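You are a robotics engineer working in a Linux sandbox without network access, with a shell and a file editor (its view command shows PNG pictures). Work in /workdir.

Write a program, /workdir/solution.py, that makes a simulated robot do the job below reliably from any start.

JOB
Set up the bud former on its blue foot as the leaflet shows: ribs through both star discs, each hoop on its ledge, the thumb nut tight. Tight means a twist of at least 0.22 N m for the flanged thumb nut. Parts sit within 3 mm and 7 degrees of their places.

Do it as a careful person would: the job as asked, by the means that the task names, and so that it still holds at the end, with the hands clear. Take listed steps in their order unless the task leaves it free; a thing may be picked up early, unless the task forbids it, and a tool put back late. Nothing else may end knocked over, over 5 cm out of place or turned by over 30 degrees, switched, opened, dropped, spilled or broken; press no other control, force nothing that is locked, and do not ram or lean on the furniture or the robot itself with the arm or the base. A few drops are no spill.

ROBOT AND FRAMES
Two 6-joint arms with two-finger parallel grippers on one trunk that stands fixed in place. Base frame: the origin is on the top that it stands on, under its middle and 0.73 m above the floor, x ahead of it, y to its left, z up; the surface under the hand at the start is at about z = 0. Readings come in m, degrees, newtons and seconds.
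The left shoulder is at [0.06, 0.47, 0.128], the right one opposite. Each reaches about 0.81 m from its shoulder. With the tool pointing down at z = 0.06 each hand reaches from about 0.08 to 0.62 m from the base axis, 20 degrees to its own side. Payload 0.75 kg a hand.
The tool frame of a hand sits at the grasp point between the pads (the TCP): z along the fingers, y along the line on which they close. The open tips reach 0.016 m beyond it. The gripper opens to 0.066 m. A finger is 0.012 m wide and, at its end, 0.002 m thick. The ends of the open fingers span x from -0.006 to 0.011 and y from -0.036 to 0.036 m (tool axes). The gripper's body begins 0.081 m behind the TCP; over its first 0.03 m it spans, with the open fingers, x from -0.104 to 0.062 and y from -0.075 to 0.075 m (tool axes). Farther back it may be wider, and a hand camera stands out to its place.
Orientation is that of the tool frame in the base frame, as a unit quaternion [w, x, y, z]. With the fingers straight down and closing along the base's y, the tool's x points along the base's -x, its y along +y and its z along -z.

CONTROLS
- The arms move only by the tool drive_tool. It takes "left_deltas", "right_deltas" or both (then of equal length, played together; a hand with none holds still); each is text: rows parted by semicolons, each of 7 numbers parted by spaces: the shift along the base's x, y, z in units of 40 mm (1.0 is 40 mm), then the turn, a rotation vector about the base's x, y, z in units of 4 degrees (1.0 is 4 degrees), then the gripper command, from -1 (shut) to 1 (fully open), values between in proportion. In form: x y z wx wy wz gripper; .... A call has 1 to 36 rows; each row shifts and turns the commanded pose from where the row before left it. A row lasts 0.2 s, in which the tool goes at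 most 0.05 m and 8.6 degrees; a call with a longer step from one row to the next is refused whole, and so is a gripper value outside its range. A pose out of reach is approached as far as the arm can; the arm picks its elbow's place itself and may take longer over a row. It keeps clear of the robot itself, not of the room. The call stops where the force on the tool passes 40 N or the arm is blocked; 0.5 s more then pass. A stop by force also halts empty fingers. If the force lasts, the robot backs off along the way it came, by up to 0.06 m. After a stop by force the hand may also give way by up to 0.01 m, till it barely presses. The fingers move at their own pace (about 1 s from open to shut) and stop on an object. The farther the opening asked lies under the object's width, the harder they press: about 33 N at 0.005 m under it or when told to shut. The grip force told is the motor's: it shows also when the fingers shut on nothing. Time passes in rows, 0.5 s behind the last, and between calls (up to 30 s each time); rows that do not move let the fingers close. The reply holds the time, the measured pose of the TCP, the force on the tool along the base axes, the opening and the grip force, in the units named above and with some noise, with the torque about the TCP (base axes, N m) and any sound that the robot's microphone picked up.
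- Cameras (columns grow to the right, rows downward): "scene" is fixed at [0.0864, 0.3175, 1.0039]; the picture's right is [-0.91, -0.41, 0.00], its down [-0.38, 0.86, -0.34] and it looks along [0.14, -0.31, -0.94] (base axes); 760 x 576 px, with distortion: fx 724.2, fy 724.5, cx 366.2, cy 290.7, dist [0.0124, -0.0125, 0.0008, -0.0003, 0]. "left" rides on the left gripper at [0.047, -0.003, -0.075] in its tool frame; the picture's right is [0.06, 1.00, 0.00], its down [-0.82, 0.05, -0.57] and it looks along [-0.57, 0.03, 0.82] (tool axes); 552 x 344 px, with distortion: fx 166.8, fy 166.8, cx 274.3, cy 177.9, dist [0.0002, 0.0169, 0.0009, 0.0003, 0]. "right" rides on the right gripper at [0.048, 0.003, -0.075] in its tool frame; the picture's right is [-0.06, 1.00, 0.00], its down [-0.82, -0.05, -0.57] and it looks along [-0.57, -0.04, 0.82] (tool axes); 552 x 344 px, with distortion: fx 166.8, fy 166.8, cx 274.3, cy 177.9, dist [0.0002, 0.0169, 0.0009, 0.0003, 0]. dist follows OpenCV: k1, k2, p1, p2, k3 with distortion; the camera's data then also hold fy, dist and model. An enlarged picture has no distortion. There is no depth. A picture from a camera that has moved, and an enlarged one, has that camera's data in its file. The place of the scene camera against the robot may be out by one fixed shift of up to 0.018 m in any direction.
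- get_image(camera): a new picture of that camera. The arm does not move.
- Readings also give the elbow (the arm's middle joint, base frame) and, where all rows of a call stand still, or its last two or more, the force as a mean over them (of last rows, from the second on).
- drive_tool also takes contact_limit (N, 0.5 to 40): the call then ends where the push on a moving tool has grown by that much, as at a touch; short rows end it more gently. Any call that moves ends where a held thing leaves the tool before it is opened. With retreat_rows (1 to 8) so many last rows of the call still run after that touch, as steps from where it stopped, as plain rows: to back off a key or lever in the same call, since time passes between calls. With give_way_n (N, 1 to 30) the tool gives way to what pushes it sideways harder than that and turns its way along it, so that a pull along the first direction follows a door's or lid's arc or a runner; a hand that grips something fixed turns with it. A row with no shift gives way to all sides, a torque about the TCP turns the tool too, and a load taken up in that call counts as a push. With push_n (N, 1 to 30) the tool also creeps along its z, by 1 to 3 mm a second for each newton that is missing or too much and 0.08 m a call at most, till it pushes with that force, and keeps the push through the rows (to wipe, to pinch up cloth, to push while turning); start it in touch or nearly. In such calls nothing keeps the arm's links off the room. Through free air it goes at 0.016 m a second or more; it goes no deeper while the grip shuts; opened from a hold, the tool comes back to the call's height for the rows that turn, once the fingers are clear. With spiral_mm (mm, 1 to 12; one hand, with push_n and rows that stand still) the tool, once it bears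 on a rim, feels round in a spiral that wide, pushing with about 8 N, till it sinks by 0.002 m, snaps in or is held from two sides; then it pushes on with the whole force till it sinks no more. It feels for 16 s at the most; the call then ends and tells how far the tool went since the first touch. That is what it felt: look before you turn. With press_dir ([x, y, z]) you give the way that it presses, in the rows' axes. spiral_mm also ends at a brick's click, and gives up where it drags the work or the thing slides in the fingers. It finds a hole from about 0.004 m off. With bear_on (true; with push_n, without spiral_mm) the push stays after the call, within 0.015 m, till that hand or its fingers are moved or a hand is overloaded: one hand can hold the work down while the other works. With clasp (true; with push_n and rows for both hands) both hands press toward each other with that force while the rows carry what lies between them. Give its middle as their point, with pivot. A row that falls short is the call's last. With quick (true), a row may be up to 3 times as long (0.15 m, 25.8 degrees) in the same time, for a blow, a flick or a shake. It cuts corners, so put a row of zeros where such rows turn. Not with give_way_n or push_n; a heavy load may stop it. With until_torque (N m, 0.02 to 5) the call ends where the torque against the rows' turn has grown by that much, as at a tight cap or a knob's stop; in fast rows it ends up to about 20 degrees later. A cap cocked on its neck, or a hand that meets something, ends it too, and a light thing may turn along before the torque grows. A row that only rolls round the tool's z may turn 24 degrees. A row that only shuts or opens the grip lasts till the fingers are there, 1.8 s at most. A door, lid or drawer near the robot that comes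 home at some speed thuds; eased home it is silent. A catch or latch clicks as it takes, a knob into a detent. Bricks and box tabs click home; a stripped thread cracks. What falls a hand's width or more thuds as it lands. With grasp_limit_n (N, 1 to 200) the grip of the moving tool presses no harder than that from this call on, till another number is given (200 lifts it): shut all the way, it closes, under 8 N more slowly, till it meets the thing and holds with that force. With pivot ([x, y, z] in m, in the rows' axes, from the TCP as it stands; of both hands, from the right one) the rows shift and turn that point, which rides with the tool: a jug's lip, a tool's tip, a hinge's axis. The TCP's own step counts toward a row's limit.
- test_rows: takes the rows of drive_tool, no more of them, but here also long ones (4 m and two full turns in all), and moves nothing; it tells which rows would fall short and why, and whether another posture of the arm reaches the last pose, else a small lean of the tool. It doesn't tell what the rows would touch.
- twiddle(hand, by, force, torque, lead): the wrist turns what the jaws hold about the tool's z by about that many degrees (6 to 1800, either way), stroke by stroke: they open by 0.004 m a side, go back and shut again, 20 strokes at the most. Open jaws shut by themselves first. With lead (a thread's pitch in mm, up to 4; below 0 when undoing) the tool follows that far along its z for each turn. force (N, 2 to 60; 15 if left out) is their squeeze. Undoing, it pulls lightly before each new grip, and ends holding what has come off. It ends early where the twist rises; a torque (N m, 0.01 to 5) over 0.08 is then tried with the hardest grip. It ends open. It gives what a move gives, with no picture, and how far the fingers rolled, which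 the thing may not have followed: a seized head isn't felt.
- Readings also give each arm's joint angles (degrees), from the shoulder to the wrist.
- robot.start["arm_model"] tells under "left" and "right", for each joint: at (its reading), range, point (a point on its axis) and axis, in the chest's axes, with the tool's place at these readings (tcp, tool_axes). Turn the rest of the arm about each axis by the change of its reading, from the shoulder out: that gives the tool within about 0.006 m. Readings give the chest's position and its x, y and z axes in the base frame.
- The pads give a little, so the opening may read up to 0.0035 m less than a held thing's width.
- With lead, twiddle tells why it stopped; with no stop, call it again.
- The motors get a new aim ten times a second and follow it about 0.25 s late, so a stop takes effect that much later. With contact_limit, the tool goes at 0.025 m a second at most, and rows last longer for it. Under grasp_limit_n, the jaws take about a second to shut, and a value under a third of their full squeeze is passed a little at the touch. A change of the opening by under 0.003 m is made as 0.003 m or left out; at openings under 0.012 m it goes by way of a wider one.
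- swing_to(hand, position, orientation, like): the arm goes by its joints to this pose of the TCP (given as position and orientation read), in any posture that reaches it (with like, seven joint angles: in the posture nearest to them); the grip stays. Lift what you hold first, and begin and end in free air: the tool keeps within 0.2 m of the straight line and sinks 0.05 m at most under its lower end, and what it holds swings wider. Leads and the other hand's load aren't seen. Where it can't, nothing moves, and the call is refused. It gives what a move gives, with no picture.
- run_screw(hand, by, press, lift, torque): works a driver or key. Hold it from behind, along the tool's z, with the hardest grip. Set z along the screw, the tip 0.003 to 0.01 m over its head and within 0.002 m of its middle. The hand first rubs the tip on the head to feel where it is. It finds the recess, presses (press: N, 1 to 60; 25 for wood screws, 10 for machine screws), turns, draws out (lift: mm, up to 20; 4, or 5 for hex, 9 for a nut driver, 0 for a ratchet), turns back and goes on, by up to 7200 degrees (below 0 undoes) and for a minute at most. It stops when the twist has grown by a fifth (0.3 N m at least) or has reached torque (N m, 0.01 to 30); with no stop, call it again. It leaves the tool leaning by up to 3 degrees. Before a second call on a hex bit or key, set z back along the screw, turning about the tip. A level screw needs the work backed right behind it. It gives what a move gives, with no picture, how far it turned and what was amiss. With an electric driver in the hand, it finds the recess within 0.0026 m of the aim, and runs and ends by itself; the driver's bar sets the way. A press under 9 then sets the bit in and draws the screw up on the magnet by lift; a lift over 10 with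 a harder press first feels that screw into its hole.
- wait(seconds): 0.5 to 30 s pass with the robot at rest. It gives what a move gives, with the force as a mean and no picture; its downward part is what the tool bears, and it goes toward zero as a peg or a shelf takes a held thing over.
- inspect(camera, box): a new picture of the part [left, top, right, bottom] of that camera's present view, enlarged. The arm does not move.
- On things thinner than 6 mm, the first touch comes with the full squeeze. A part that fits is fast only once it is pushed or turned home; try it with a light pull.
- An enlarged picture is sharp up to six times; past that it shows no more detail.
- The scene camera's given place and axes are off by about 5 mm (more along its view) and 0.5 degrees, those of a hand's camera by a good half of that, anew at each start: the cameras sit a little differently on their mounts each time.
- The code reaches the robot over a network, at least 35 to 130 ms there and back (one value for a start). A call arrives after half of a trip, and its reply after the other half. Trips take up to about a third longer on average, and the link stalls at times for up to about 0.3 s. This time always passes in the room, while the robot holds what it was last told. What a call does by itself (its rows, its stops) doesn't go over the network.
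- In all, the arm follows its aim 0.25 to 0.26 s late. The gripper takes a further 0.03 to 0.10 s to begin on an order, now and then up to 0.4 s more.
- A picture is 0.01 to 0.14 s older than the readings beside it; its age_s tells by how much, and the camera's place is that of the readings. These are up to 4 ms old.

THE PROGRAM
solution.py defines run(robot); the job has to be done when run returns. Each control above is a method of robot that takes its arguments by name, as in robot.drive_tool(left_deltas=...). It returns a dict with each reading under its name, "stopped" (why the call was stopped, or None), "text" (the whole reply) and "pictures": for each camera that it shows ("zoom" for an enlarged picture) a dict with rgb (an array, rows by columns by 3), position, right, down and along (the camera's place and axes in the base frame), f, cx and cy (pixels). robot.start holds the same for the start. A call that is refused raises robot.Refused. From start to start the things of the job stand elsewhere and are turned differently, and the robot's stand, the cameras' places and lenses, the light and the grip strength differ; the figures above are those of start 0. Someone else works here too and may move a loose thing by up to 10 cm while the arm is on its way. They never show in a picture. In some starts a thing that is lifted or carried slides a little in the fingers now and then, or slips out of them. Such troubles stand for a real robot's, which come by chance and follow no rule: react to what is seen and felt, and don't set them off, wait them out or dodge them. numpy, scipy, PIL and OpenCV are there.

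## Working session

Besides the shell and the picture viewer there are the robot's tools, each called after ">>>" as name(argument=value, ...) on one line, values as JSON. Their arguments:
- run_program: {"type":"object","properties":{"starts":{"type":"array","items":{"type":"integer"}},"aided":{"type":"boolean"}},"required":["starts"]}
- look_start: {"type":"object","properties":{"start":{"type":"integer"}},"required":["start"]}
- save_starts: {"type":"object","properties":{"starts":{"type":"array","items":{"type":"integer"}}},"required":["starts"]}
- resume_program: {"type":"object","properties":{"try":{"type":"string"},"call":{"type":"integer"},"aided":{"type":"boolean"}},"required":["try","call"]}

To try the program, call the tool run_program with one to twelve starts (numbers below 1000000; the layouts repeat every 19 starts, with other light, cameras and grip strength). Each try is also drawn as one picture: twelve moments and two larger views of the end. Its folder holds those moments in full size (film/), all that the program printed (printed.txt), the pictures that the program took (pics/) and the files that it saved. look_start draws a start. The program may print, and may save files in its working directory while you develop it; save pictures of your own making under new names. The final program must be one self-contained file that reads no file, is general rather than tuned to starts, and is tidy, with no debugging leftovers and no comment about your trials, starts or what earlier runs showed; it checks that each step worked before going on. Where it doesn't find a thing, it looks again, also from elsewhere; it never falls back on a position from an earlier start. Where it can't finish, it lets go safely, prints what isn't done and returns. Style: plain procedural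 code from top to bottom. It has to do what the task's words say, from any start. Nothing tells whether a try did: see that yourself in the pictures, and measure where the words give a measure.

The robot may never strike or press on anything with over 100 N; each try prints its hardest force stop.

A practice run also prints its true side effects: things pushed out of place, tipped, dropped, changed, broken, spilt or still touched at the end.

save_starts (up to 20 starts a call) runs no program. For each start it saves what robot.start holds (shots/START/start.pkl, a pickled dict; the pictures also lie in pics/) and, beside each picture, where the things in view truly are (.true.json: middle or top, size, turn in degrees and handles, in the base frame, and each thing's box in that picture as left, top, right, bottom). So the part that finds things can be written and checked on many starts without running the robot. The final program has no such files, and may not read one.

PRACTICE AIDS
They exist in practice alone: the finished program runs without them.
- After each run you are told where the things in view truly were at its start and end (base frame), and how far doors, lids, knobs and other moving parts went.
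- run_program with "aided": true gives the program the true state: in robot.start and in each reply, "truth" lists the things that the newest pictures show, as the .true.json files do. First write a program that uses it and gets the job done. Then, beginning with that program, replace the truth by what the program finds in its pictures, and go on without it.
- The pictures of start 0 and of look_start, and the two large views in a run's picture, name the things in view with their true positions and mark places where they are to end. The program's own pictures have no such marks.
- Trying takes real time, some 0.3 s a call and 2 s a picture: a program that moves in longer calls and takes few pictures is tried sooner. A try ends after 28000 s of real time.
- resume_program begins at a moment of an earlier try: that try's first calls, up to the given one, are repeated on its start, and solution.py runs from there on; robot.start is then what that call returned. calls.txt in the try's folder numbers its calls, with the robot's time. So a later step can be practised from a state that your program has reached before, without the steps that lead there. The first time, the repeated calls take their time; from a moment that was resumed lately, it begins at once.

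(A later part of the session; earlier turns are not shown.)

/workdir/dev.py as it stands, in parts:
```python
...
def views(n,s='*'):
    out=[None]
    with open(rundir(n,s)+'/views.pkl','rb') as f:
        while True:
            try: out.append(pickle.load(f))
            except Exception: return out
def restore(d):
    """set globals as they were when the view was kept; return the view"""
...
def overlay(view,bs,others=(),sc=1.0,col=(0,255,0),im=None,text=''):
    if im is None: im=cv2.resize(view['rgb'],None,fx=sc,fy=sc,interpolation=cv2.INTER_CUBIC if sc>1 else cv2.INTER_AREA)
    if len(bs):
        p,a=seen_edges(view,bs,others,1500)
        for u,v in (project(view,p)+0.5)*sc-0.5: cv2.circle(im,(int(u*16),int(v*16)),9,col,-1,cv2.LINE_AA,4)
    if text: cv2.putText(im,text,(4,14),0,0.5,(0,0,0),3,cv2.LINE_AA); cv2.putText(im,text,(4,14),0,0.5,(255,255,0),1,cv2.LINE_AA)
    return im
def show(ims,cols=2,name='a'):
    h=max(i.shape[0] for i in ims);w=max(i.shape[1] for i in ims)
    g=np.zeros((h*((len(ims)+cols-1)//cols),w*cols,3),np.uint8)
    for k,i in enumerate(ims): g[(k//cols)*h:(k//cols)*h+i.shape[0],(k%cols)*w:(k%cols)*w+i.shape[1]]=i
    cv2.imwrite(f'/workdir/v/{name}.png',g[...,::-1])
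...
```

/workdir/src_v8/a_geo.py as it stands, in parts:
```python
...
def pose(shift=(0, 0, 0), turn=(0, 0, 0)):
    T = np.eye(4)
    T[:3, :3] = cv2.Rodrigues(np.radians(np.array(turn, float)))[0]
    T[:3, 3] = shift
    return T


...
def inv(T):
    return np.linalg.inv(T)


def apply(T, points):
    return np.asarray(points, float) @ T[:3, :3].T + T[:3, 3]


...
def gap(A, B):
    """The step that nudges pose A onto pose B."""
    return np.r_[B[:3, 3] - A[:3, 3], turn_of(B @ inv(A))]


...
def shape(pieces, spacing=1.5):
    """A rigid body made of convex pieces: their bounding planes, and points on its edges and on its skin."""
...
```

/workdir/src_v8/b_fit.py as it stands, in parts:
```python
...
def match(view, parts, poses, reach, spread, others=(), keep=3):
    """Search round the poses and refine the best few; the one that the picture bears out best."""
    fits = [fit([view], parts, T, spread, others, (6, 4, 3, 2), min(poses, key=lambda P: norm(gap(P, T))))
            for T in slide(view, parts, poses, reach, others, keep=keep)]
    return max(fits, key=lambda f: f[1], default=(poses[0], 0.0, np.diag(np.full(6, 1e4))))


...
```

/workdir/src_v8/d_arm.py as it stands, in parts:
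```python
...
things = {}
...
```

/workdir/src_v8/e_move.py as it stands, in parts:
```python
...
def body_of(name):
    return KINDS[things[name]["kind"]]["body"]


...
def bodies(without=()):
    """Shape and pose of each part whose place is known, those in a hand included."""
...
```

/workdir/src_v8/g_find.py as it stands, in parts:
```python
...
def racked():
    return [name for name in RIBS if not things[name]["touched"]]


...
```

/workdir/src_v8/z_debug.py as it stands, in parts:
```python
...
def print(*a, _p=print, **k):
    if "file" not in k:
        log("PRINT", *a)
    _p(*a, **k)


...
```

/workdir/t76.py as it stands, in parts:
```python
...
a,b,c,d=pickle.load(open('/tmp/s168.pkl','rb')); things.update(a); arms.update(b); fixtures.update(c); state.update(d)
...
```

```bash
cd /workdir && cat src/j_set.py
```

```text
# ---------------------------------------------------------------- setting parts

NUT_PITCH = 1.25
ROLL = np.eye(6)[5]


def post_observer(hand, seat, yaw):
    """A hand's camera sees its rib only edge on, so bring the other hand to where it sees most of it from the side."""
    eye, S, name = other(hand), on_foot(seat), arms[hand]["load"]
    arm, target, best = arms[eye], apply(S, (30, 0, 50)), (0, None)
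    work = [b for T in way_in("rib", seat, 0, yaw) for b in solids(arms[hand], joints_to(arms[hand], T @ inv(arms[hand]["hold"])), 16)]
    cloud = np.vstack([obstacles(eye, (), False)] + [apply(T, body["skin"]) for body, T in work])
    for turn, tilt in product(range(-90, 91, 15), (50, 65, 80)):
        q = joints_to(arm, gazing(arm, target, 300, turn, tilt))
        if strain(arm, q) < 3 and room(eye, q, cloud) > 30:
            view = dict(state["lenses"][eye], T=eye_pose(arm, q, arm["cal"]))
            points, _ = seen_edges(view, [(body_of(name), S @ pose((0, 0, 14)))], bodies([name]) + work[8:12])
            best = min(best, (-(points[:, 2] < 90).sum() * (0.3 + abs(unit(target - view["T"][:3, 3]) @ S[:3, 1])), q), key=cheapness)
    log("observer", best[0])
    if best[1] is not None:
        travel(eye, best[1])
        state["observer"] = eye


def land_part(hand, T, within, back, point=(0, 0, 0)):
    grasp_pose = inv(arms[hand]["hold"])
    land(hand, T @ grasp_pose, within, T @ pose(back) @ grasp_pose, apply(arms[hand]["hold"], point))


def sway_about(hand, T, sway):
    """Circle the held part twice about the pose T, by shifts and turns in its own axes."""
    arm, t = arms[hand], np.linspace(0, 4 * np.pi, 21)
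    swing = np.stack([np.cos(t), np.sin(t), 0 * t, np.sin(t / 2), 0 * t, np.sin(t / 2)], 1) * sway
    swing *= np.clip(4 - np.abs(2 * t / np.pi - 4), 0, 1)[:, None]
    tools = [T @ pose(s[:3], s[3:]) @ inv(arm["hold"]) for s in swing]
    follow(hand, [joints_now(hand)] + [joints_to(arm, eased(arm, P, 1.5)) for P in tools], False)


def feed(hand, goal, sway):
    """Push the held part down to the goal. Where it catches, sway it ever wider under a light push."""
    size, last, caught = 0.4, np.inf, np.inf
    for _ in range(40):
        left = part_pose(hand)[2, 3] - goal[2, 3]
        log("feed", left, gap(part_pose(hand), goal), np.array(state["readings"][hand + "_contact_force"]))
        if left < 2:
            return
        if last - left > 1.5:
            carry(hand, [pose(max(left - 8, -3) * Z) @ goal], 3)
        elif size < 4.5 or caught - left > 4:
            size, caught = 1.2 if caught - left > 4 else size + 0.8, left
            log("sway", size)
            sway_about(hand, pose((left - 8) * Z) @ goal, size * sway)
        else:
            break
        last = left
    raise Trouble(f"the {arms[hand]['load']} does not go on")


def at_height(seat, z):
    return on_foot(pose((z - seat[2, 3]) * Z) @ seat)


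def thread_on(hand, seat, drop):
    """Put the held part over the rod's tip and on down to just above its seat. The nut stays on the tip."""
    name = arms[hand]["load"]
    lowest = seat[2, 3] + max(drop, 2 if name == "nut" else 12)
    entry = max(SQUARE_TOP - 10, lowest)
    sight_foot(hand, rod(20, 90, ROD_TOP))
    land_part(hand, at_height(seat, ROD_TOP + 4), 1.5, 9 * Z)
    feed(hand, at_height(seat, entry), np.array([1, 1, 0, 0, 0, 1.2 if "disc" in name else 0]))
    for z in np.linspace(entry, lowest, int((entry - lowest + 10) / 20) + 1)[1:]:
        carry(hand, [at_height(seat, z)], 3)
        log("down", gap(part_pose(hand), at_height(seat, z)))
        if part_pose(hand)[2, 3] - z > 11:
            break
    check_hold(hand)


def lay_hoop(hand, seat, drop):
    """Lower the held hoop over the ribs, its far side first."""
    name = arms[hand]["load"]
    sight_foot(hand, rod(50, 90, ROD_TOP))
    carry(hand, way_in(name, seat, drop)[1:4], 4)
    sight_foot(hand, rod(60, 70, ROD_TOP))
    land_part(hand, way_in(name, seat, drop)[3], 1.2, (0, -6, 7), KINDS[name]["radius"] * Y)
    carry(hand, way_in(name, seat, drop)[4:], 3)
    log("laid", gap(part_pose(hand), way_in(name, seat, drop)[-1]), opening_now(hand), np.array(state["readings"][hand + "_contact_force"]))
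    keep("laid", picture("scene", [things["foot"]["T"][:3, 3] + 80 * Z], 130))


def rib_offset(hand, seat, point):
    return apply(inv(on_foot(seat)) @ part_pose(hand), point) - point


def enter_slot(hand, seat, disc, view, yaw):
    """Lead the rib's inner edge into a disc's slot: one corner first, swept across the slot's mouth."""
    radius, D = KINDS[disc]["body"]["corners"][:, 0].max(), things[disc]["T"]
    T, share = sight(view, disc, [D @ spin(a) for a in range(-4, 5)], 1, (0.3, 0.3, 0.3, 0.2, 0.2, 1))
    middle = np.radians(gap(D, T)[5]) * radius if share > 0.6 and len(pending("rib")) == 8 else 0
    edge = np.array([20, 0, SEAT_HEIGHTS[disc] - PLATE_TOP - 16])
    mouth, way = radius - 20 - 0.07 * (edge[2] - 20), np.sign(yaw)
    for side in middle + np.array([0, 1.5, -1.5, 3, -3]):
        sweep = [rib_pose(seat, mouth + out, side + way * across, 20, 4, yaw) for out, across in ((4, -2), (-1.5, -2), (-4.5, 3))]
        land_part(hand, sweep[0], (2, 1, 3), 9 * X, edge)
        carry(hand, sweep[1:] + [rib_pose(seat, mouth - 7, side, 20, 4)], 1)
        check_hold(hand)
        log("entered", disc, side, way, radius - 20 - rib_offset(hand, seat, edge)[0])
        if rib_offset(hand, seat, edge)[0] < radius - 23:
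            return
        carry(hand, [rib_pose(seat, mouth + 8, side, 20, 4)], 3)
    raise Trouble(f"the rib does not go into the {disc}")


def enter_socket(hand, seat):
    """Set the rib's tab down, each time where the socket is likeliest to be after the misses so far, till it sinks in."""
    grid = np.mgrid[-4:4.1:0.2, -3:3.1:0.2].reshape(2, -1).T
    odds, drift = np.exp(-0.5 * ((grid / (1.3, 0.9)) ** 2).sum(1)), np.zeros(2)
    for hop in range(12):
        out, side = max(grid, key=lambda g: odds @ np.exp(-norm(grid - g) ** 2)) - drift
        carry(hand, [rib_pose(seat, out, side, 16), rib_pose(seat, out, side, 3)], 2)
        if hop % 2 and rib_offset(hand, seat, TAB)[2] > 8:
            sway_about(hand, rib_pose(seat, out, side, 4), np.array([1.5, 1.5, 0, 0, 0, 0]))
        check_hold(hand)
        at = rib_offset(hand, seat, TAB)
        log("hop", hop, out, side, at)
        if norm(at[:2]) > 8:
            break
        if at[2] < 8:
            carry(hand, [rib_pose(seat, *at[:2], -1)], 2)
            return
        drift += (at[:2] - (out, side) - drift) / 2
        odds *= 1 - 0.8 * np.exp(-0.5 * (norm(grid - at[:2]) / 0.5) ** 2)
        carry(hand, [rib_pose(seat, *at[:2], 19)], 3)
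    raise Trouble("the rib does not go into its socket")


def slot_in(hand, seat, yaw):
    """Slide the held rib sideways into both discs' slots, and then down into its socket."""
    sight_foot(hand, rod(50, 14, 120))
    check_hold(hand)
    view = picture(hand, apply(on_foot(seat), block(0, 45, -25, 25, 36, 104)), 5)
    enter_slot(hand, seat, "wide disc", view, yaw)
    enter_slot(hand, seat, "narrow disc", view, yaw / 2)
    carry(hand, [rib_pose(seat, 1, 0)], 2)
    check_hold(hand)
    enter_socket(hand, seat)


def confirm(hand, name, seat):
    """Look for a part that was let go on the former: on its seat, or stuck on the way there."""
    thing, top = things[name], 4 if name in HOOPS else 25 if name in RIBS else ROD_TOP + 1 - seat[2, 3]
    for poses in [seat], [seat] + [pose(z * Z) @ seat for z in np.arange(-8 * (name == "nut"), top, 4)]:
        frame = rod(60, 50, ROD_TOP) if name in RIBS + HOOPS else rod(15, seat[2, 3] - 10, poses[-1][2, 3] + 40)
        thing["T"] = on_foot(seat) if len(poses) == 1 else None
        views = [sight_foot(hand, frame, False)] + side_views(name, on_foot(seat))
        T, share = sight_in_all(views, name, [on_foot(P) for P in poses], 4, (2, 2, 3, 2, 2, 3))
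        off = gap(on_foot(seat), T)
        log("SET", name, share, off)
        if share > 0.55 and norm(np.r_[off[:2], max(off[2], 0)]) < 3.5 and norm(off[3:5]) < 3.5:
            thing["seat"] = seat
            return
    if share > 0.55 and name not in HOOPS:
        thing["T"] = T


def set_part(hand, seat, drop, yaw):
    arm, name = arms[hand], arms[hand]["load"]
    log("PLACE", name, hand, "drop", drop, azimuth(on_foot(seat)[:3, 0]))
    state["last set"] = name, seat
    park(other(hand))
    travel(hand, joints_to(arm, eased(arm, way_in(things[name]["kind"], seat, 0)[0] @ inv(arm["hold"]), 4)))
    try:
        if name in RIBS:
            post_observer(hand, seat, yaw)
            slot_in(hand, seat, yaw)
        else:
            check_hold(hand)
            (lay_hoop if name in HOOPS else thread_on)(hand, seat, drop)
    except Trouble as trouble:
        log("TROUBLE", trouble)
        if holding(hand):
            raise
    let_go(hand)
    lose(name)
    confirm(hand, name, seat)
    state["observer"] = None
    if things[name]["seat"] is None:
        raise Trouble(f"the {name} is not in its place")


def over_nut(hand, place, twist, back=0):
    """The tool's pose in which the wrist's twist alone turns the nut: upright, or as nearly so as the arm reaches."""
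    arm, knob = arms[hand], place + 13 * Z
    for lean in np.arange(0, 8, 0.5):
        T = pose(knob) @ spin(azimuth(knob - arm["shoulder"])) @ pose(turn=(0, 180 - lean - back / 2, 0)) @ pose((0, 0, -10 - back))
        if joints_to(arm, T)[2] > 18:
            break
    return T @ spin(twist)


def twist_now(hand):
    """The torque with which the thing in the fingers resists being screwed on."""
    return -np.array(state["readings"][hand + "_torque"]) @ tool_pose(hand)[:3, 2]


def wring(hand):
    """Turn the nut on degree by degree, since the fingers slip off it under twice the twist asked for. Returns the twist."""
    q, twists = joints_now(hand), [0, 0]
    for more in range(1, 10):
        drive(hand, [q + lag(q, ROLL) + more * ROLL] * 3)
        twists.append(twist_now(hand))
        if min(twists[-2:]) > 0.32:
            break
    log("twists", np.array(twists))
    return sorted(twists)[-2]


def screw_on(hand, place):
    """Turn the nut by three quarters of a turn, or till it bears and then a little more. Returns the twist reached."""
    end = joints_to(arms[hand], over_nut(hand, place - 0.75 * NUT_PITCH * Z, 135))
    for _ in range(30):
        path = np.linspace(joints_now(hand), end, int(abs(end[5] - joints_now(hand)[5]) / 2.6) + 1)
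        if len(path) < 3:
            break
        try:
            drive(hand, [q + lag(q, ROLL) for q in path[1:37]], until_torque=0.12)
            log("turned", twist_now(hand), joints_now(hand) - path[:37][-1])
            if twist_now(hand) < 0.15:
                continue
        except Trouble as trouble:
            log("STOP", trouble, twist_now(hand))
            if not holding(hand):
                raise
        twist = wring(hand)
        if twist > 0.2:
            return twist
    return 0


def tighten():
    """Screw the nut down stroke by stroke, till it lies on the ribs and holds a twist well over the one asked for."""
    nut, hand = things["nut"], nearest_hand(things["foot"]["T"][:3, 3])
    arm, height, twist = arms[hand], nut["seat"][2, 3], 0
    arm["width"] = 29
    park(other(hand))
    set_jaws(hand, jaws_for(29))
    travel(hand, joints_to(arm, over_nut(hand, on_foot(nut["seat"])[:3, 3], -135, 28)))
    for _ in range(24):
        seat, nut["seat"] = nut["seat"], None
        view = sight_foot(hand, rod(45, 110, 185), False)
        poses = [at_height(seat, z) @ spin(a) for z in np.arange(RIB_TOP, ROD_TOP, 3) for a in (0, 10, 20)]
        T, share = sight(view, "nut", poses, 3, (1, 1, 2, 1, 1, 5))
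        log("NUT", share, gap(things["foot"]["T"], T))
        if share < 0.45:
            lose("nut")
            raise Trouble("the nut is not on the rod")
        before, height = height, np.clip(apply(inv(things["foot"]["T"]), T[:3, 3])[2], RIB_TOP, SEAT_HEIGHTS["nut"])
        nut["seat"] = pose((height - seat[2, 3]) * Z) @ seat
        if twist > 0.28 and min(before, height) < RIB_TOP + 3:
            return
        place = np.r_[T[:2, 3], on_foot(nut["seat"])[2, 3]]
        land(hand, over_nut(hand, place, -135), (1.5, 2, 2.5), over_nut(hand, place, -135, 12), PADS[:3, 3])
        set_jaws(hand, 0)
        if not holding(hand):
            raise Trouble("the fingers missed the nut")
        twist = screw_on(hand, place)
        follow(hand, [joints_now(hand)] * 2, False)
        set_jaws(hand, jaws_for(29))
        follow(hand, list(np.linspace(joints_now(hand), joints_to(arm, over_nut(hand, place, -135)), 36)), False)
        glide(hand, over_nut(hand, place, -135, 20), 4, False)
    raise Trouble("the nut does not come tight")
```

```bash
cd /workdir && cat lg.sh; cat sv.py; awk '$1>495 && $1<545' runs/033_start169/log.txt | cut -c1-200; echo; awk '$1>450 && $1<495' runs/033_start166/log.txt | cut -c1-200
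```

```text
#!/bin/bash
# lg.sh run start [from [to]] : compact log
grep -v -E " pic |^  |Traceback|CHECKPOINT| cal | cand " runs/$(printf %03d $1)_start$2/log.txt | awk -v a=${3:-0} -v b=${4:-99999} '$1>=a && $1<=b {$1=int($1); $2=""; print}' | sed -E 's/(\.[0-9])[0-9]([] ])/\1\2/g; s/(\.[0-9])[0-9]([] ])/\1\2/g; s/\[ /[/g; s/ \]/]/g; s/ +/ /g' | cut -c1-170
from dev import *
# sv.py run start cols scale idx...   (overlay of known things; idx with 'n' suffix: none)
n,s,cols,sc=int(sys.argv[1]),sys.argv[2],int(sys.argv[3]),float(sys.argv[4]); V=views(n,s); ims=[]
for a in sys.argv[5:]:
    d=V[int(a.rstrip('n'))]; v=restore(d)
    if 'name' in d['info'] and 'T' in d['info']:
        nm=d['info']['name']; bs=[(body_of(nm),d['info']['T'])]; oth=bodies([nm])
    else: bs=bodies(); oth=[]
    ims.append(overlay(v,[] if a.endswith('n') else bs,oth+v['fingers'],sc=sc*552/v['rgb'].shape[1],text=a+' '+d['tag']))
show(ims,cols)
 500.9  626 foot 0.63 [ 0.72 -1.73 -0.9  -0.07 -0.31  0.08]
 500.9  626 pic 70 foot 0.63 foot
 500.9  626 pic 71 sight 0.98 narrow disc
 500.9  626 SET narrow disc 0.98 [-0.63  1.08  1.57  0.01 -0.    0.44]
 500.9  626 CHECKPOINT ['rib'] 221
 500.9  627 PLAN rib 8 5.52 ('left', 6, 50, array([ 23.48,   0.  , 133.06]))
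 510.0  635 pic 72 sight 0.38 rib 8
 510.0  635 pic 73 sight 0.95 rib 8
 510.0  635 racked 0.38 0.95 [ 0.27  0.19  2.63  4.83  5.03 -0.27]
 510.0  637 pic 74 sight 0.95 rib 8
 510.0  637 see rib 8 0.95 [ 0.43  1.59  2.78  4.89  4.92 -0.04]
 514.4  639 land [-0.79 -0.48 -0.81] [-0.04  0.08  0.08]
 514.4  641 pic 75 sight 0.94 rib 8
 514.4  641 see rib 8 0.94 [-0.17  0.81  1.29 -0.39  0.03  0.2 ]
 517.0  643 land [-1.   -0.72  0.33] [ 0.01  0.09 -0.23]
 518.0  644 shut 5.0 32.8 [ 1.11  0.99 -0.58  0.   -0.23  0.3 ] 130.08
 521.1  651 pic 76 sight 0.86 rib 8
 521.1  651 hold 0 0.88 [ 0.83  0.32  0.02 -0.03  2.49  0.23] 5.0
 521.1  651 PLACE rib 8 left drop 0 -0.47
 531.5  672 observer -157.55
 538.1  682 foot 0.67 [ 0.04  1.1  -0.13  0.01  0.04  0.01]
 538.1  682 pic 77 foot 0.67 foot
 538.1  684 foot 0.69 [-1.15 -1.57 -0.65  0.21 -0.1  -0.03]
 538.1  684 pic 78 foot 0.69 foot
 538.1  684 pic 79 sight 0.87 rib 8
 538.1  684 hold 0 0.87 [-0.72  0.3   0.35 -0.02 -0.25 -0.86] 5.0
 538.1  686 pic 80 sight 0.0 wide disc
 540.7  688 land [ 2.25 -0.96  1.53] [-0.14  0.   -0.08]
 544.5  694 land [ 1.96 -1.26  0.91] [-0.02 -0.05 -0.07]

 457.5  601 pic 59 sight 1.0 rib 8
 457.5  601 pic 60 sight 1.0 rib 8
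 457.5  601 racked 1.0 1.0 [ 0.09 -0.23 -0.37  0.02  0.09 -0.34]
 457.5  602 pic 61 sight 0.97 rib 8
 457.5  602 see rib 8 0.97 [-1.01 -0.52  0.58  0.11  0.67 -0.12]
 461.4  604 land [-0.32 -0.74  0.92] [-0.31 -0.    0.04]
 461.4  605 pic 62 sight 0.97 rib 8
 461.4  605 see rib 8 0.97 [ 0.18 -0.39 -0.16  0.32  0.06 -0.5 ]
 464.2  608 land [ 2.07  0.01 -0.46] [0.2  0.11 0.12]
 468.0  611 land [0.66 0.22 1.62] [ 0.02  0.03 -0.12]
 469.1  612 shut 5.2 25.9 [-0.06  0.5   1.67 -0.02 -0.03  0.12] 128.89
 471.9  618 pic 63 sight 0.95 rib 8
 471.9  618 hold 0 0.96 [-0.08 -0.1  -0.16 -0.26  0.77  0.14] 5.2
 471.9  618 PLACE rib 8 left drop 0 0.71
 482.0  640 observer -158.38
 488.6  654 foot 0.0 [0.   0.   0.06 0.06 0.08 0.  ]
 488.6  654 pic 64 foot 0.0 foot
 488.6  654 TROUBLE the foot is not where it was
 488.6  654 PRINT Mishap: the foot is not where it was
 488.6  656 pic 65 mishap 
```

```bash
cd /workdir && python3 sv.py 33 169 2 1.3 75 76 && cp v/a.png v/b.png && python3 sv.py 33 166 2 1.3 62 63 && python3 -c "
import cv2,numpy as np
a=cv2.imread('v/a.png');b=cv2.imread('v/b.png');w=min(a.shape[1],b.shape[1]);cv2.imwrite('v/a.png',np.vstack([b[:,:w],a[:,:w]]))"; ls runs/033_start169/pics | head -3; ls runs/033_start169/pics | wc -l
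```

```text
000_left.json
000_left.png
000_right.json
662
```

View /workdir/v/a.png

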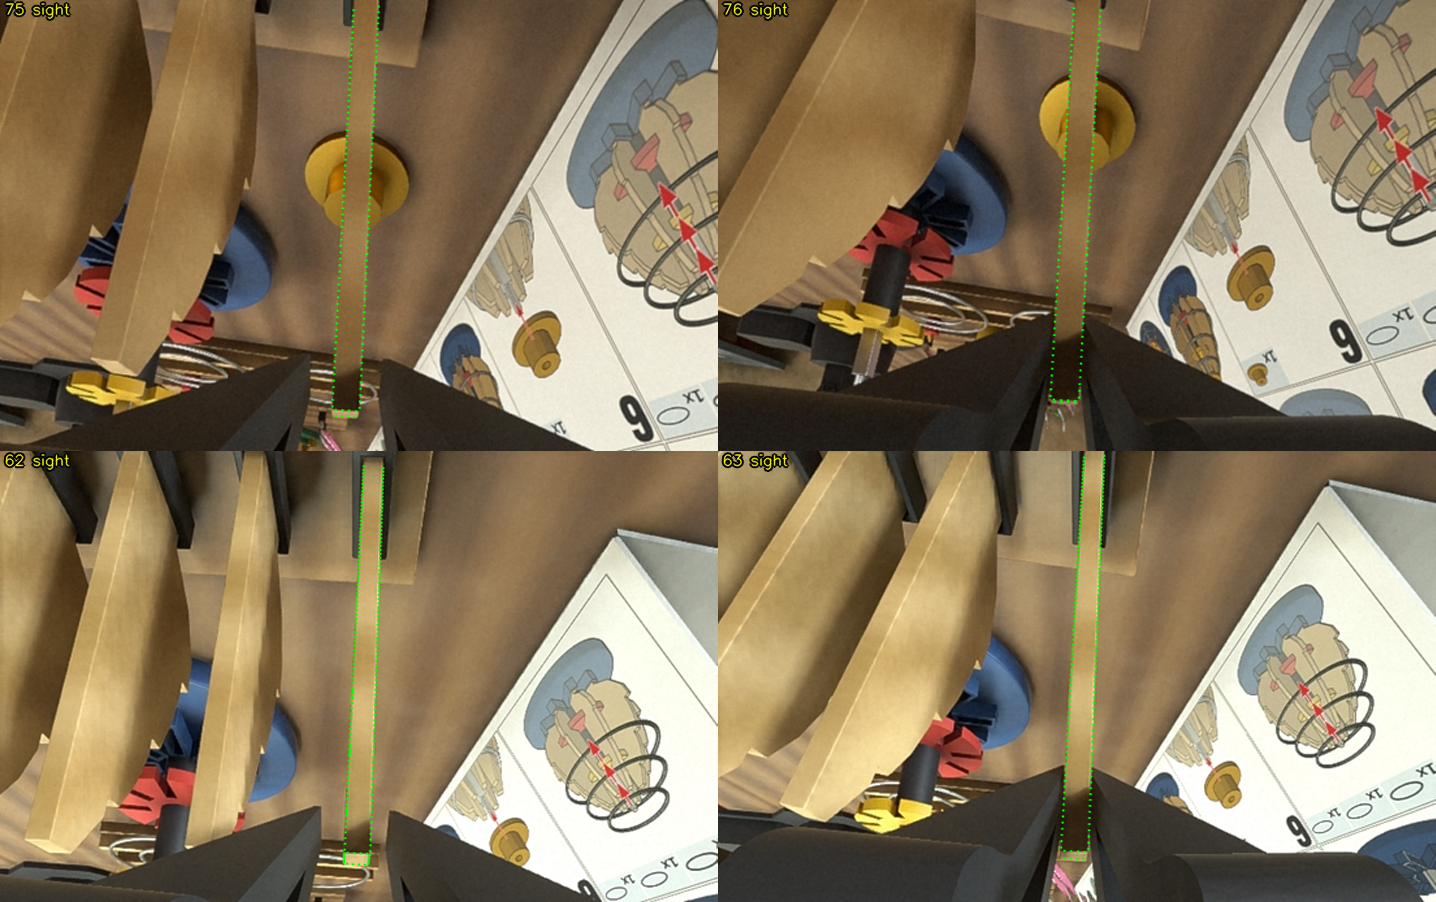

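```bash
cd /workdir && cat dev.py | head -60; cat > t80.py <<'EOF'
from dev import *
ims=[]
for s,i in (('169',76),('166',63)):
    V=views(33,s); d=V[i]; v=restore(d)
    bs=bodies()
    ims.append(overlay(v,bs,v['fingers'],sc=1.3,text=s))
    grp=['rack']+racked(); T=things['rack']['T']
    parts=[(body_of(n),inv(T)@things[n]['T']) for n in grp]
    piv=T@pose((33,-20,-12))
    poses=[piv@pose(turn=(a,0,0))@inv(piv)@T for a in range(0,10)]
    P,share,_=match(v,parts,poses,20,(3,3,3,2,2,1),bodies(grp))
    print(s,share,gap(T,P), T[:3,3], apply(P,(33,252,0))-apply(T,(33,252,0)))
    ims.append(overlay(v,[(b,P@Q) for b,Q in parts],v['fingers'],sc=1.3,text='fit'))
show(ims,2)
EOF
python3 t80.py
```

```text
import pickle,glob,sys,time,os,json
for f in sorted(glob.glob('/workdir/src/[a-y]_*.py')): exec(compile(open(f).read(),f,'exec'))
np.set_printoptions(precision=2,suppress=True,linewidth=200)
QUIET=[False]
def log(*a):
    if not QUIET[0]: print(*[round(float(x), 2) if isinstance(x, (float, np.floating)) else x for x in a])
def keep(*a,**k): pass
def rundir(n,s='*'): return glob.glob('/workdir/runs/%03d_*start%s'%(n,s))[0]
def views(n,s='*'):
    out=[None]
    with open(rundir(n,s)+'/views.pkl','rb') as f:
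        while True:
            try: out.append(pickle.load(f))
            except Exception: return out
def restore(d):
    """set globals as they were when the view was kept; return the view"""
    things.clear(); things.update({n:dict(t) for n,t in d['things'].items()}); arms.update({h:dict(a) for h,a in d['arms'].items()}); state['readings']=d['readings']
    for n,T in d['fixtures'].items():
        if n in fixtures: fixtures[n]=(fixtures[n][0],T)
        elif n=='leaflet': fixtures[n]=(LEAFLET,T)
    v=make_view(dict(rgb=cv2.imdecode(d['png'],1),right=X,down=Y,along=Z,position=(0,0,0),f=1,cx=0,cy=0))
    v.update({k:d[k] for k in ('T','f','centre','dist','q') if k in d})
    cam=min(arms,key=lambda h:norm(tool_pose(h)[:3,3]-v['T'][:3,3])) if 'q' in d else 'scene'; v['camera']=cam
    v['fingers']=[b for hand in arms for b in solids(arms[hand], joints_now(hand), opening_now(hand))[:2 if hand == cam else 4]]
    return v
def overlay(view,bs,others=(),sc=1.0,col=(0,255,0),im=None,text=''):
    if im is None: im=cv2.resize(view['rgb'],None,fx=sc,fy=sc,interpolation=cv2.INTER_CUBIC if sc>1 else cv2.INTER_AREA)
    if len(bs):
        p,a=seen_edges(view,bs,others,1500)
        for u,v in (project(view,p)+0.5)*sc-0.5: cv2.circle(im,(int(u*16),int(v*16)),9,col,-1,cv2.LINE_AA,4)
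    if text: cv2.putText(im,text,(4,14),0,0.5,(0,0,0),3,cv2.LINE_AA); cv2.putText(im,text,(4,14),0,0.5,(255,255,0),1,cv2.LINE_AA)
    return im
def show(ims,cols=2,name='a'):
    h=max(i.shape[0] for i in ims);w=max(i.shape[1] for i in ims)
    g=np.zeros((h*((len(ims)+cols-1)//cols),w*cols,3),np.uint8)
    for k,i in enumerate(ims): g[(k//cols)*h:(k//cols)*h+i.shape[0],(k%cols)*w:(k%cols)*w+i.shape[1]]=i
    cv2.imwrite(f'/workdir/v/{name}.png',g[...,::-1])
def back(view,uv,z):
    d=view['T'][:3,:3]@np.r_[(np.array(uv)-view['centre'])/view['f'],1]; e=view['T'][:3,3]
    return e+d*(z-e[2])/d[2]
class Mock:
    """kinematic stand-in: rows move the pose exactly"""
    def __init__(s,n):
        s.start=pickle.load(open(f'/workdir/shots/{n}/start.pkl','rb')); s.r={k:v for k,v in s.start.items() if k!='pictures'}; s.rows=0
    def drive_tool(s,**k):
        for h in('left','right'):
            for row in k.get(h+'_deltas','').split(';') if h+'_deltas' in k else ():
                v=np.array(row.split(),float); assert norm(v[:3])*40<=50 and norm(v[3:6])*4<=8.6,row
                w,x,y,z=s.r[h+'_orientation']; q=(Rotation.from_rotvec(v[3:6]*4,degrees=True)*Rotation.from_quat([x,y,z,w])).as_quat()
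                s.r[h+'_orientation']=[q[3],*q[:3]]; s.r[h+'_position']=np.array(s.r[h+'_position'])+v[:3]*0.04; s.r[h+'_grip_width']=(v[6]+1)*0.033; s.r['clock']+=0.2
        s.r['clock']+=0.6
        return dict(s.r)

NAMES={'short sleeve':'short sleeve','long sleeve':'long sleeve','wide star disc':'wide disc','narrow star disc':'narrow disc','large former hoop':'large hoop','middle former hoop':'middle hoop','small former hoop':'small hoop','flanged thumb nut':'nut'}
def truth(s):
    """true poses of layout s"""
    out={}; ribs={}
    for f in glob.glob(f'/workdir/shots/{s%19}/pics/*.true.json'):
        for t in json.load(open(f))['things']:
            c=np.array(t['centre'])*1000
169 0.4136690647482014 [-0.2   0.18  2.71 -2.21 -6.85  0.26] [189.75 172.87  12.58] [-1.97  1.93 33.81]
166 0.6198630136986302 [-1.86 -5.32 -7.17 -0.38 -8.33  0.98] [166.88 154.46  12.02] [-4.44 -0.89 29.67]
```

View /workdir/v/a.png

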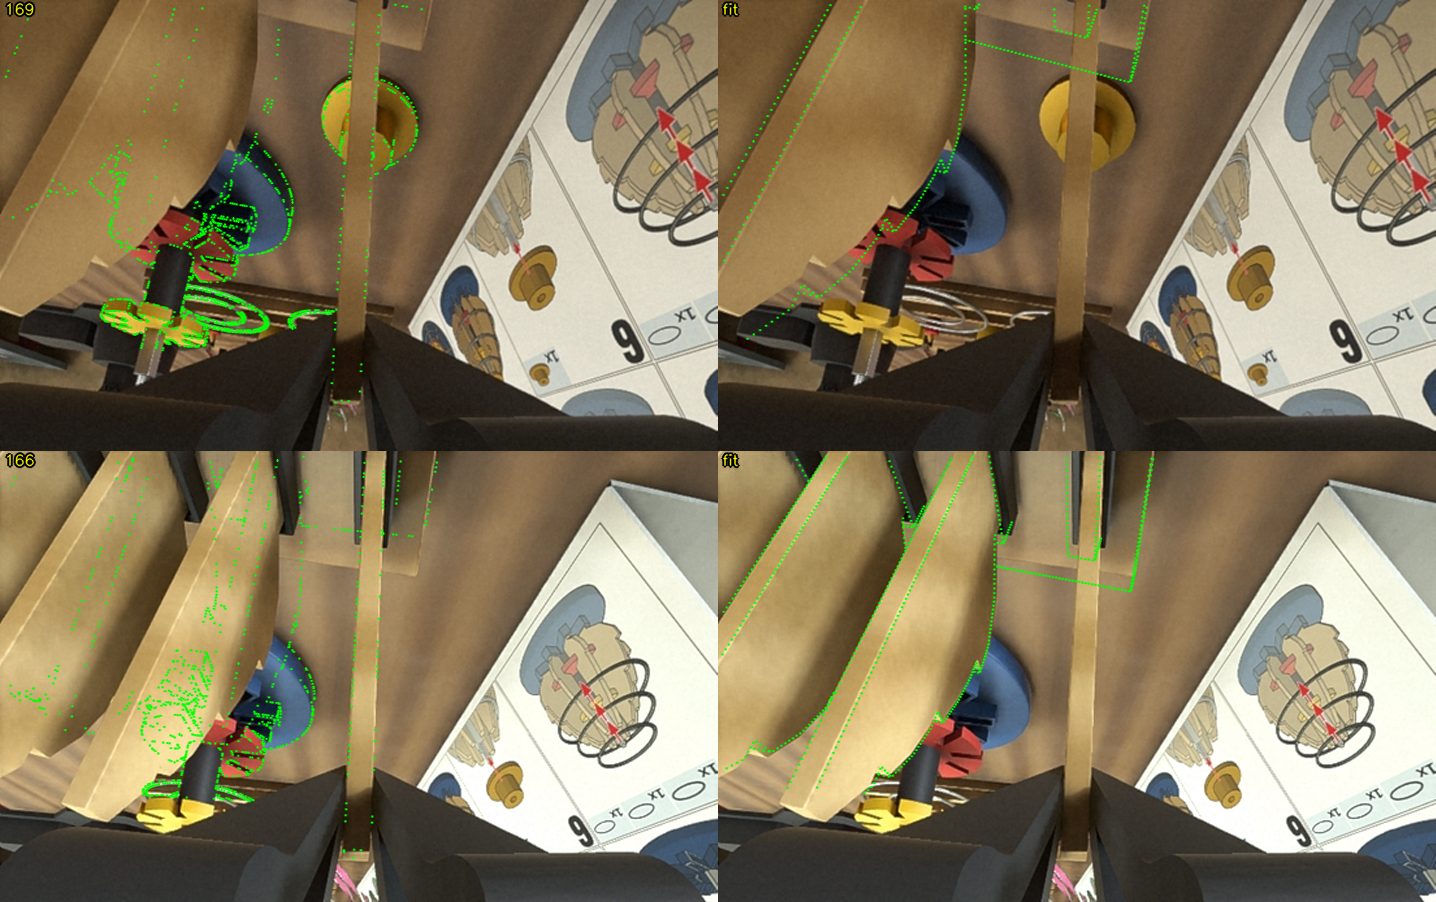

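```bash
cd /workdir && cat src/b_fit.py | sed -n 60,177p; ls runs | grep -E "^0(2[5-9]|3)" | tr '\n' ' '
```

```text
        keep = ((f1 != f2) | (sharp & f1)) & (np.abs((ray * body["along"]).sum(1)) < 0.97)
        points.append(apply(T, body["points"][keep]))
        along.append(body["along"][keep] @ T[:3, :3].T)
    points, along = np.vstack(points), np.vstack(along)
    keep = np.flatnonzero(in_frame(view, project(view, points)))
    keep = np.random.default_rng(0).permutation(keep)[:2 * most]
    keep = keep[~hidden(points[keep], eye, [*bodies, *others])][:most]
    return points[keep], along[keep]


def edge_normals(view, points, along):
    uv = project(view, points)
    d = unit(project(view, points + 0.2 * along) - uv)
    return uv, np.stack([-d[..., 1], d[..., 0]], -1)


def edge_offsets(view, uv, normal, reach):
    """For each point, how many pixels along its normal the likeliest edge lies, and how plain it is."""
    steps = np.arange(-np.ceil(reach) - 1, np.ceil(reach) + 1.1, 0.5)
    probes = uv[:, None] + normal[:, None] * steps[:, None]
    s = edge_strength(*moments(*[sample(g, probes) for g in view["slopes"]]), normal[:, :1], normal[:, 1:], 0.7)
    left, mid, right = s[:, :-2], s[:, 1:-1], s[:, 2:]
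    plain = mid / (mid + 3.0) * ((mid >= left) & (mid > right) & (mid > 0.8))
    best = (plain * np.exp(-0.5 * (steps[1:-1] / (0.7 * reach)) ** 2)).argmax(1)
    k = np.arange(len(uv)), best
    fine = 0.25 * (right[k] - left[k]) / np.maximum(2 * mid[k] - left[k] - right[k], 1e-6)
    return steps[1:-1][best] + np.clip(fine, -0.25, 0.25), plain[k]


def fit(views, parts, T, spread, others=(), reaches=(8, 5, 3, 2), prior=None):
    """Refine the pose T of a group of (shape, pose within the group) parts on the edges in the views.

    spread is the doubt about the prior pose, as six numbers or as a covariance. Returns the pose, the share of
    the expected edges that the pictures bear out, and the covariance that is left.
    """
    prior = T if prior is None else prior
    spread = np.array(spread, float)
    trust = np.diag(spread ** -2.0) if spread.ndim == 1 else np.linalg.inv(spread)
    info, share = trust, 0.0
    for stage, reach in enumerate(reaches):
        if stage in (0, 2):
            edges = [seen_edges(v, [(b, T @ P) for b, P in parts], [*others, *v.get("fingers", ())]) for v in views]
            edges = [(v, apply(inv(T), p), a @ T[:3, :3]) for v, (p, a) in zip(views, edges) if len(p) >= 8]
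        if not edges:
            break
        for _ in range(3):
            rows, offsets, plains = [], [], []
            for view, local, along in edges:
                points = apply(T, local)
                uv, normal = edge_normals(view, points, along @ T[:3, :3].T)
                offset, plain = edge_offsets(view, uv, normal, reach)
                slope = np.stack([((project(view, points + 0.05 * e) - uv) * normal).sum(1) * 20 for e in (X, Y, Z)], 1)
                rows.append(np.hstack([slope, np.radians(np.cross(points - T[:3, 3], slope))]))
                offsets.append(offset)
                plains.append(plain)
            J, offset, plain = np.vstack(rows), np.concatenate(offsets), np.concatenate(plains)
            step = np.zeros(6)
            for _ in range(4):
                miss = offset - J @ step
                weight = plain / (1 + (miss / (0.35 * reach)) ** 2) ** 2 * min(1, 150 / len(plain))
                info = trust + J.T @ (J * weight[:, None])
                step = np.linalg.solve(info, J.T @ (weight * offset) + trust @ gap(T, prior))
            T = nudged(T, step)
            share = np.mean((plain > 0.25) & (np.abs(miss) < 1.2))
    return T, share, np.linalg.inv(info)


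def edge_maps(slopes, blur):
    """Edge strength for each of eight directions in turn, spread over a few pixels."""
    sums = moments(*slopes)
    for k in range(8):
        s = edge_strength(*sums, *heading(22.5 * k)[:2].astype(np.float32), 1.5)
        s = cv2.GaussianBlur(s / (s + 5), (0, 0), blur)
        yield s - cv2.GaussianBlur(s, (0, 0), 4 * blur)


def slide(view, parts, poses, reach, others=(), keep=3, most=300, weight=1):
    """Slide the parts' outline over the picture by up to reach pixels, for each pose; the best few results."""
    if "maps" not in view:
        view["maps"] = [np.int8(125 * m) for m in edge_maps(view["slopes"], 1.5)]
    reach, found = int(reach), []
    for T in poses:
        points, along = seen_edges(view, [(b, T @ P) for b, P in parts], [*others, *view.get("fingers", ())], most)
        if len(points) < 8:
            continue
        uv, normal = edge_normals(view, points, along)
        kinds = np.round(np.degrees(np.arctan2(normal[:, 1], normal[:, 0])) / 22.5).astype(int) % 8
        score = np.zeros((2 * reach + 1, 2 * reach + 1), np.float32)
        for k, (u, v) in zip(kinds, uv.round().astype(int) - reach):
            patch = view["maps"][k][max(v, 0):v + 2 * reach + 1, max(u, 0):u + 2 * reach + 1]
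            score[max(-v, 0):, max(-u, 0):][:len(patch), :patch.shape[1]] += patch
        score = score * np.float32(weight) / len(points)
        depth = np.median(apply(inv(view["T"]), points)[:, 2])
        peaks = np.argwhere((score > 0) & (score == cv2.dilate(score, np.ones((7, 7), np.uint8))))
        for v, u in peaks[np.argsort(-score[tuple(peaks.T)])[:keep]]:
            shift = view["T"][:3, :2] @ ((np.array([u, v]) - reach) / view["f"] * depth)
            found.append((score[v, u], pose(shift) @ T))
    return [T for _, T in sorted(found, key=lambda f: -f[0])[:keep]]


def match(view, parts, poses, reach, spread, others=(), keep=3):
    """Search round the poses and refine the best few; the one that the picture bears out best."""
    fits = [fit([view], parts, T, spread, others, (6, 4, 3, 2), min(poses, key=lambda P: norm(gap(P, T))))
            for T in slide(view, parts, poses, reach, others, keep=keep)]
    return max(fits, key=lambda f: f[1], default=(poses[0], 0.0, np.diag(np.full(6, 1e4))))


def squared(views, kind, T):
    """A disc or the foot looks the same an eighth of a turn on, but for its square. The one of the two that shows."""
    if "square" not in KINDS[kind]:
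        return T
    plain = np.zeros(2)
    for view, k in product(views, (0, 1)):
        points, along = seen_edges(view, [(KINDS[kind]["square"], T @ spin(45 * k))], view["fingers"])
        if len(points) >= 8:
            plain[k] += edge_offsets(view, *edge_normals(view, points, along), 1.5)[1].mean()
    log("square", kind, plain)
    return T @ spin(45 * plain.argmax())
025_start9 026_start0 026_start10 026_start12 026_start13 026_start14 026_start15 026_start16 026_start17 026_start18 026_start2 026_start8 026_start9 027_start0 027_start12 027_start13 027_start2 027_start8 027_start9 028_start114 028_start121 028_start122 028_start124 028_start126 028_start127 028_start130 028_start132 029_start136 029_start140 029_start142 029_start143 029_start145 029_start146 029_start149 029_start151 030_start152 030_start153 030_start154 030_start155 030_start156 030_start161 030_start168 030_start170 031_start154 033_start157 033_start158 033_start160 033_start163 033_start166 033_start167 033_start169 033_start171 
```

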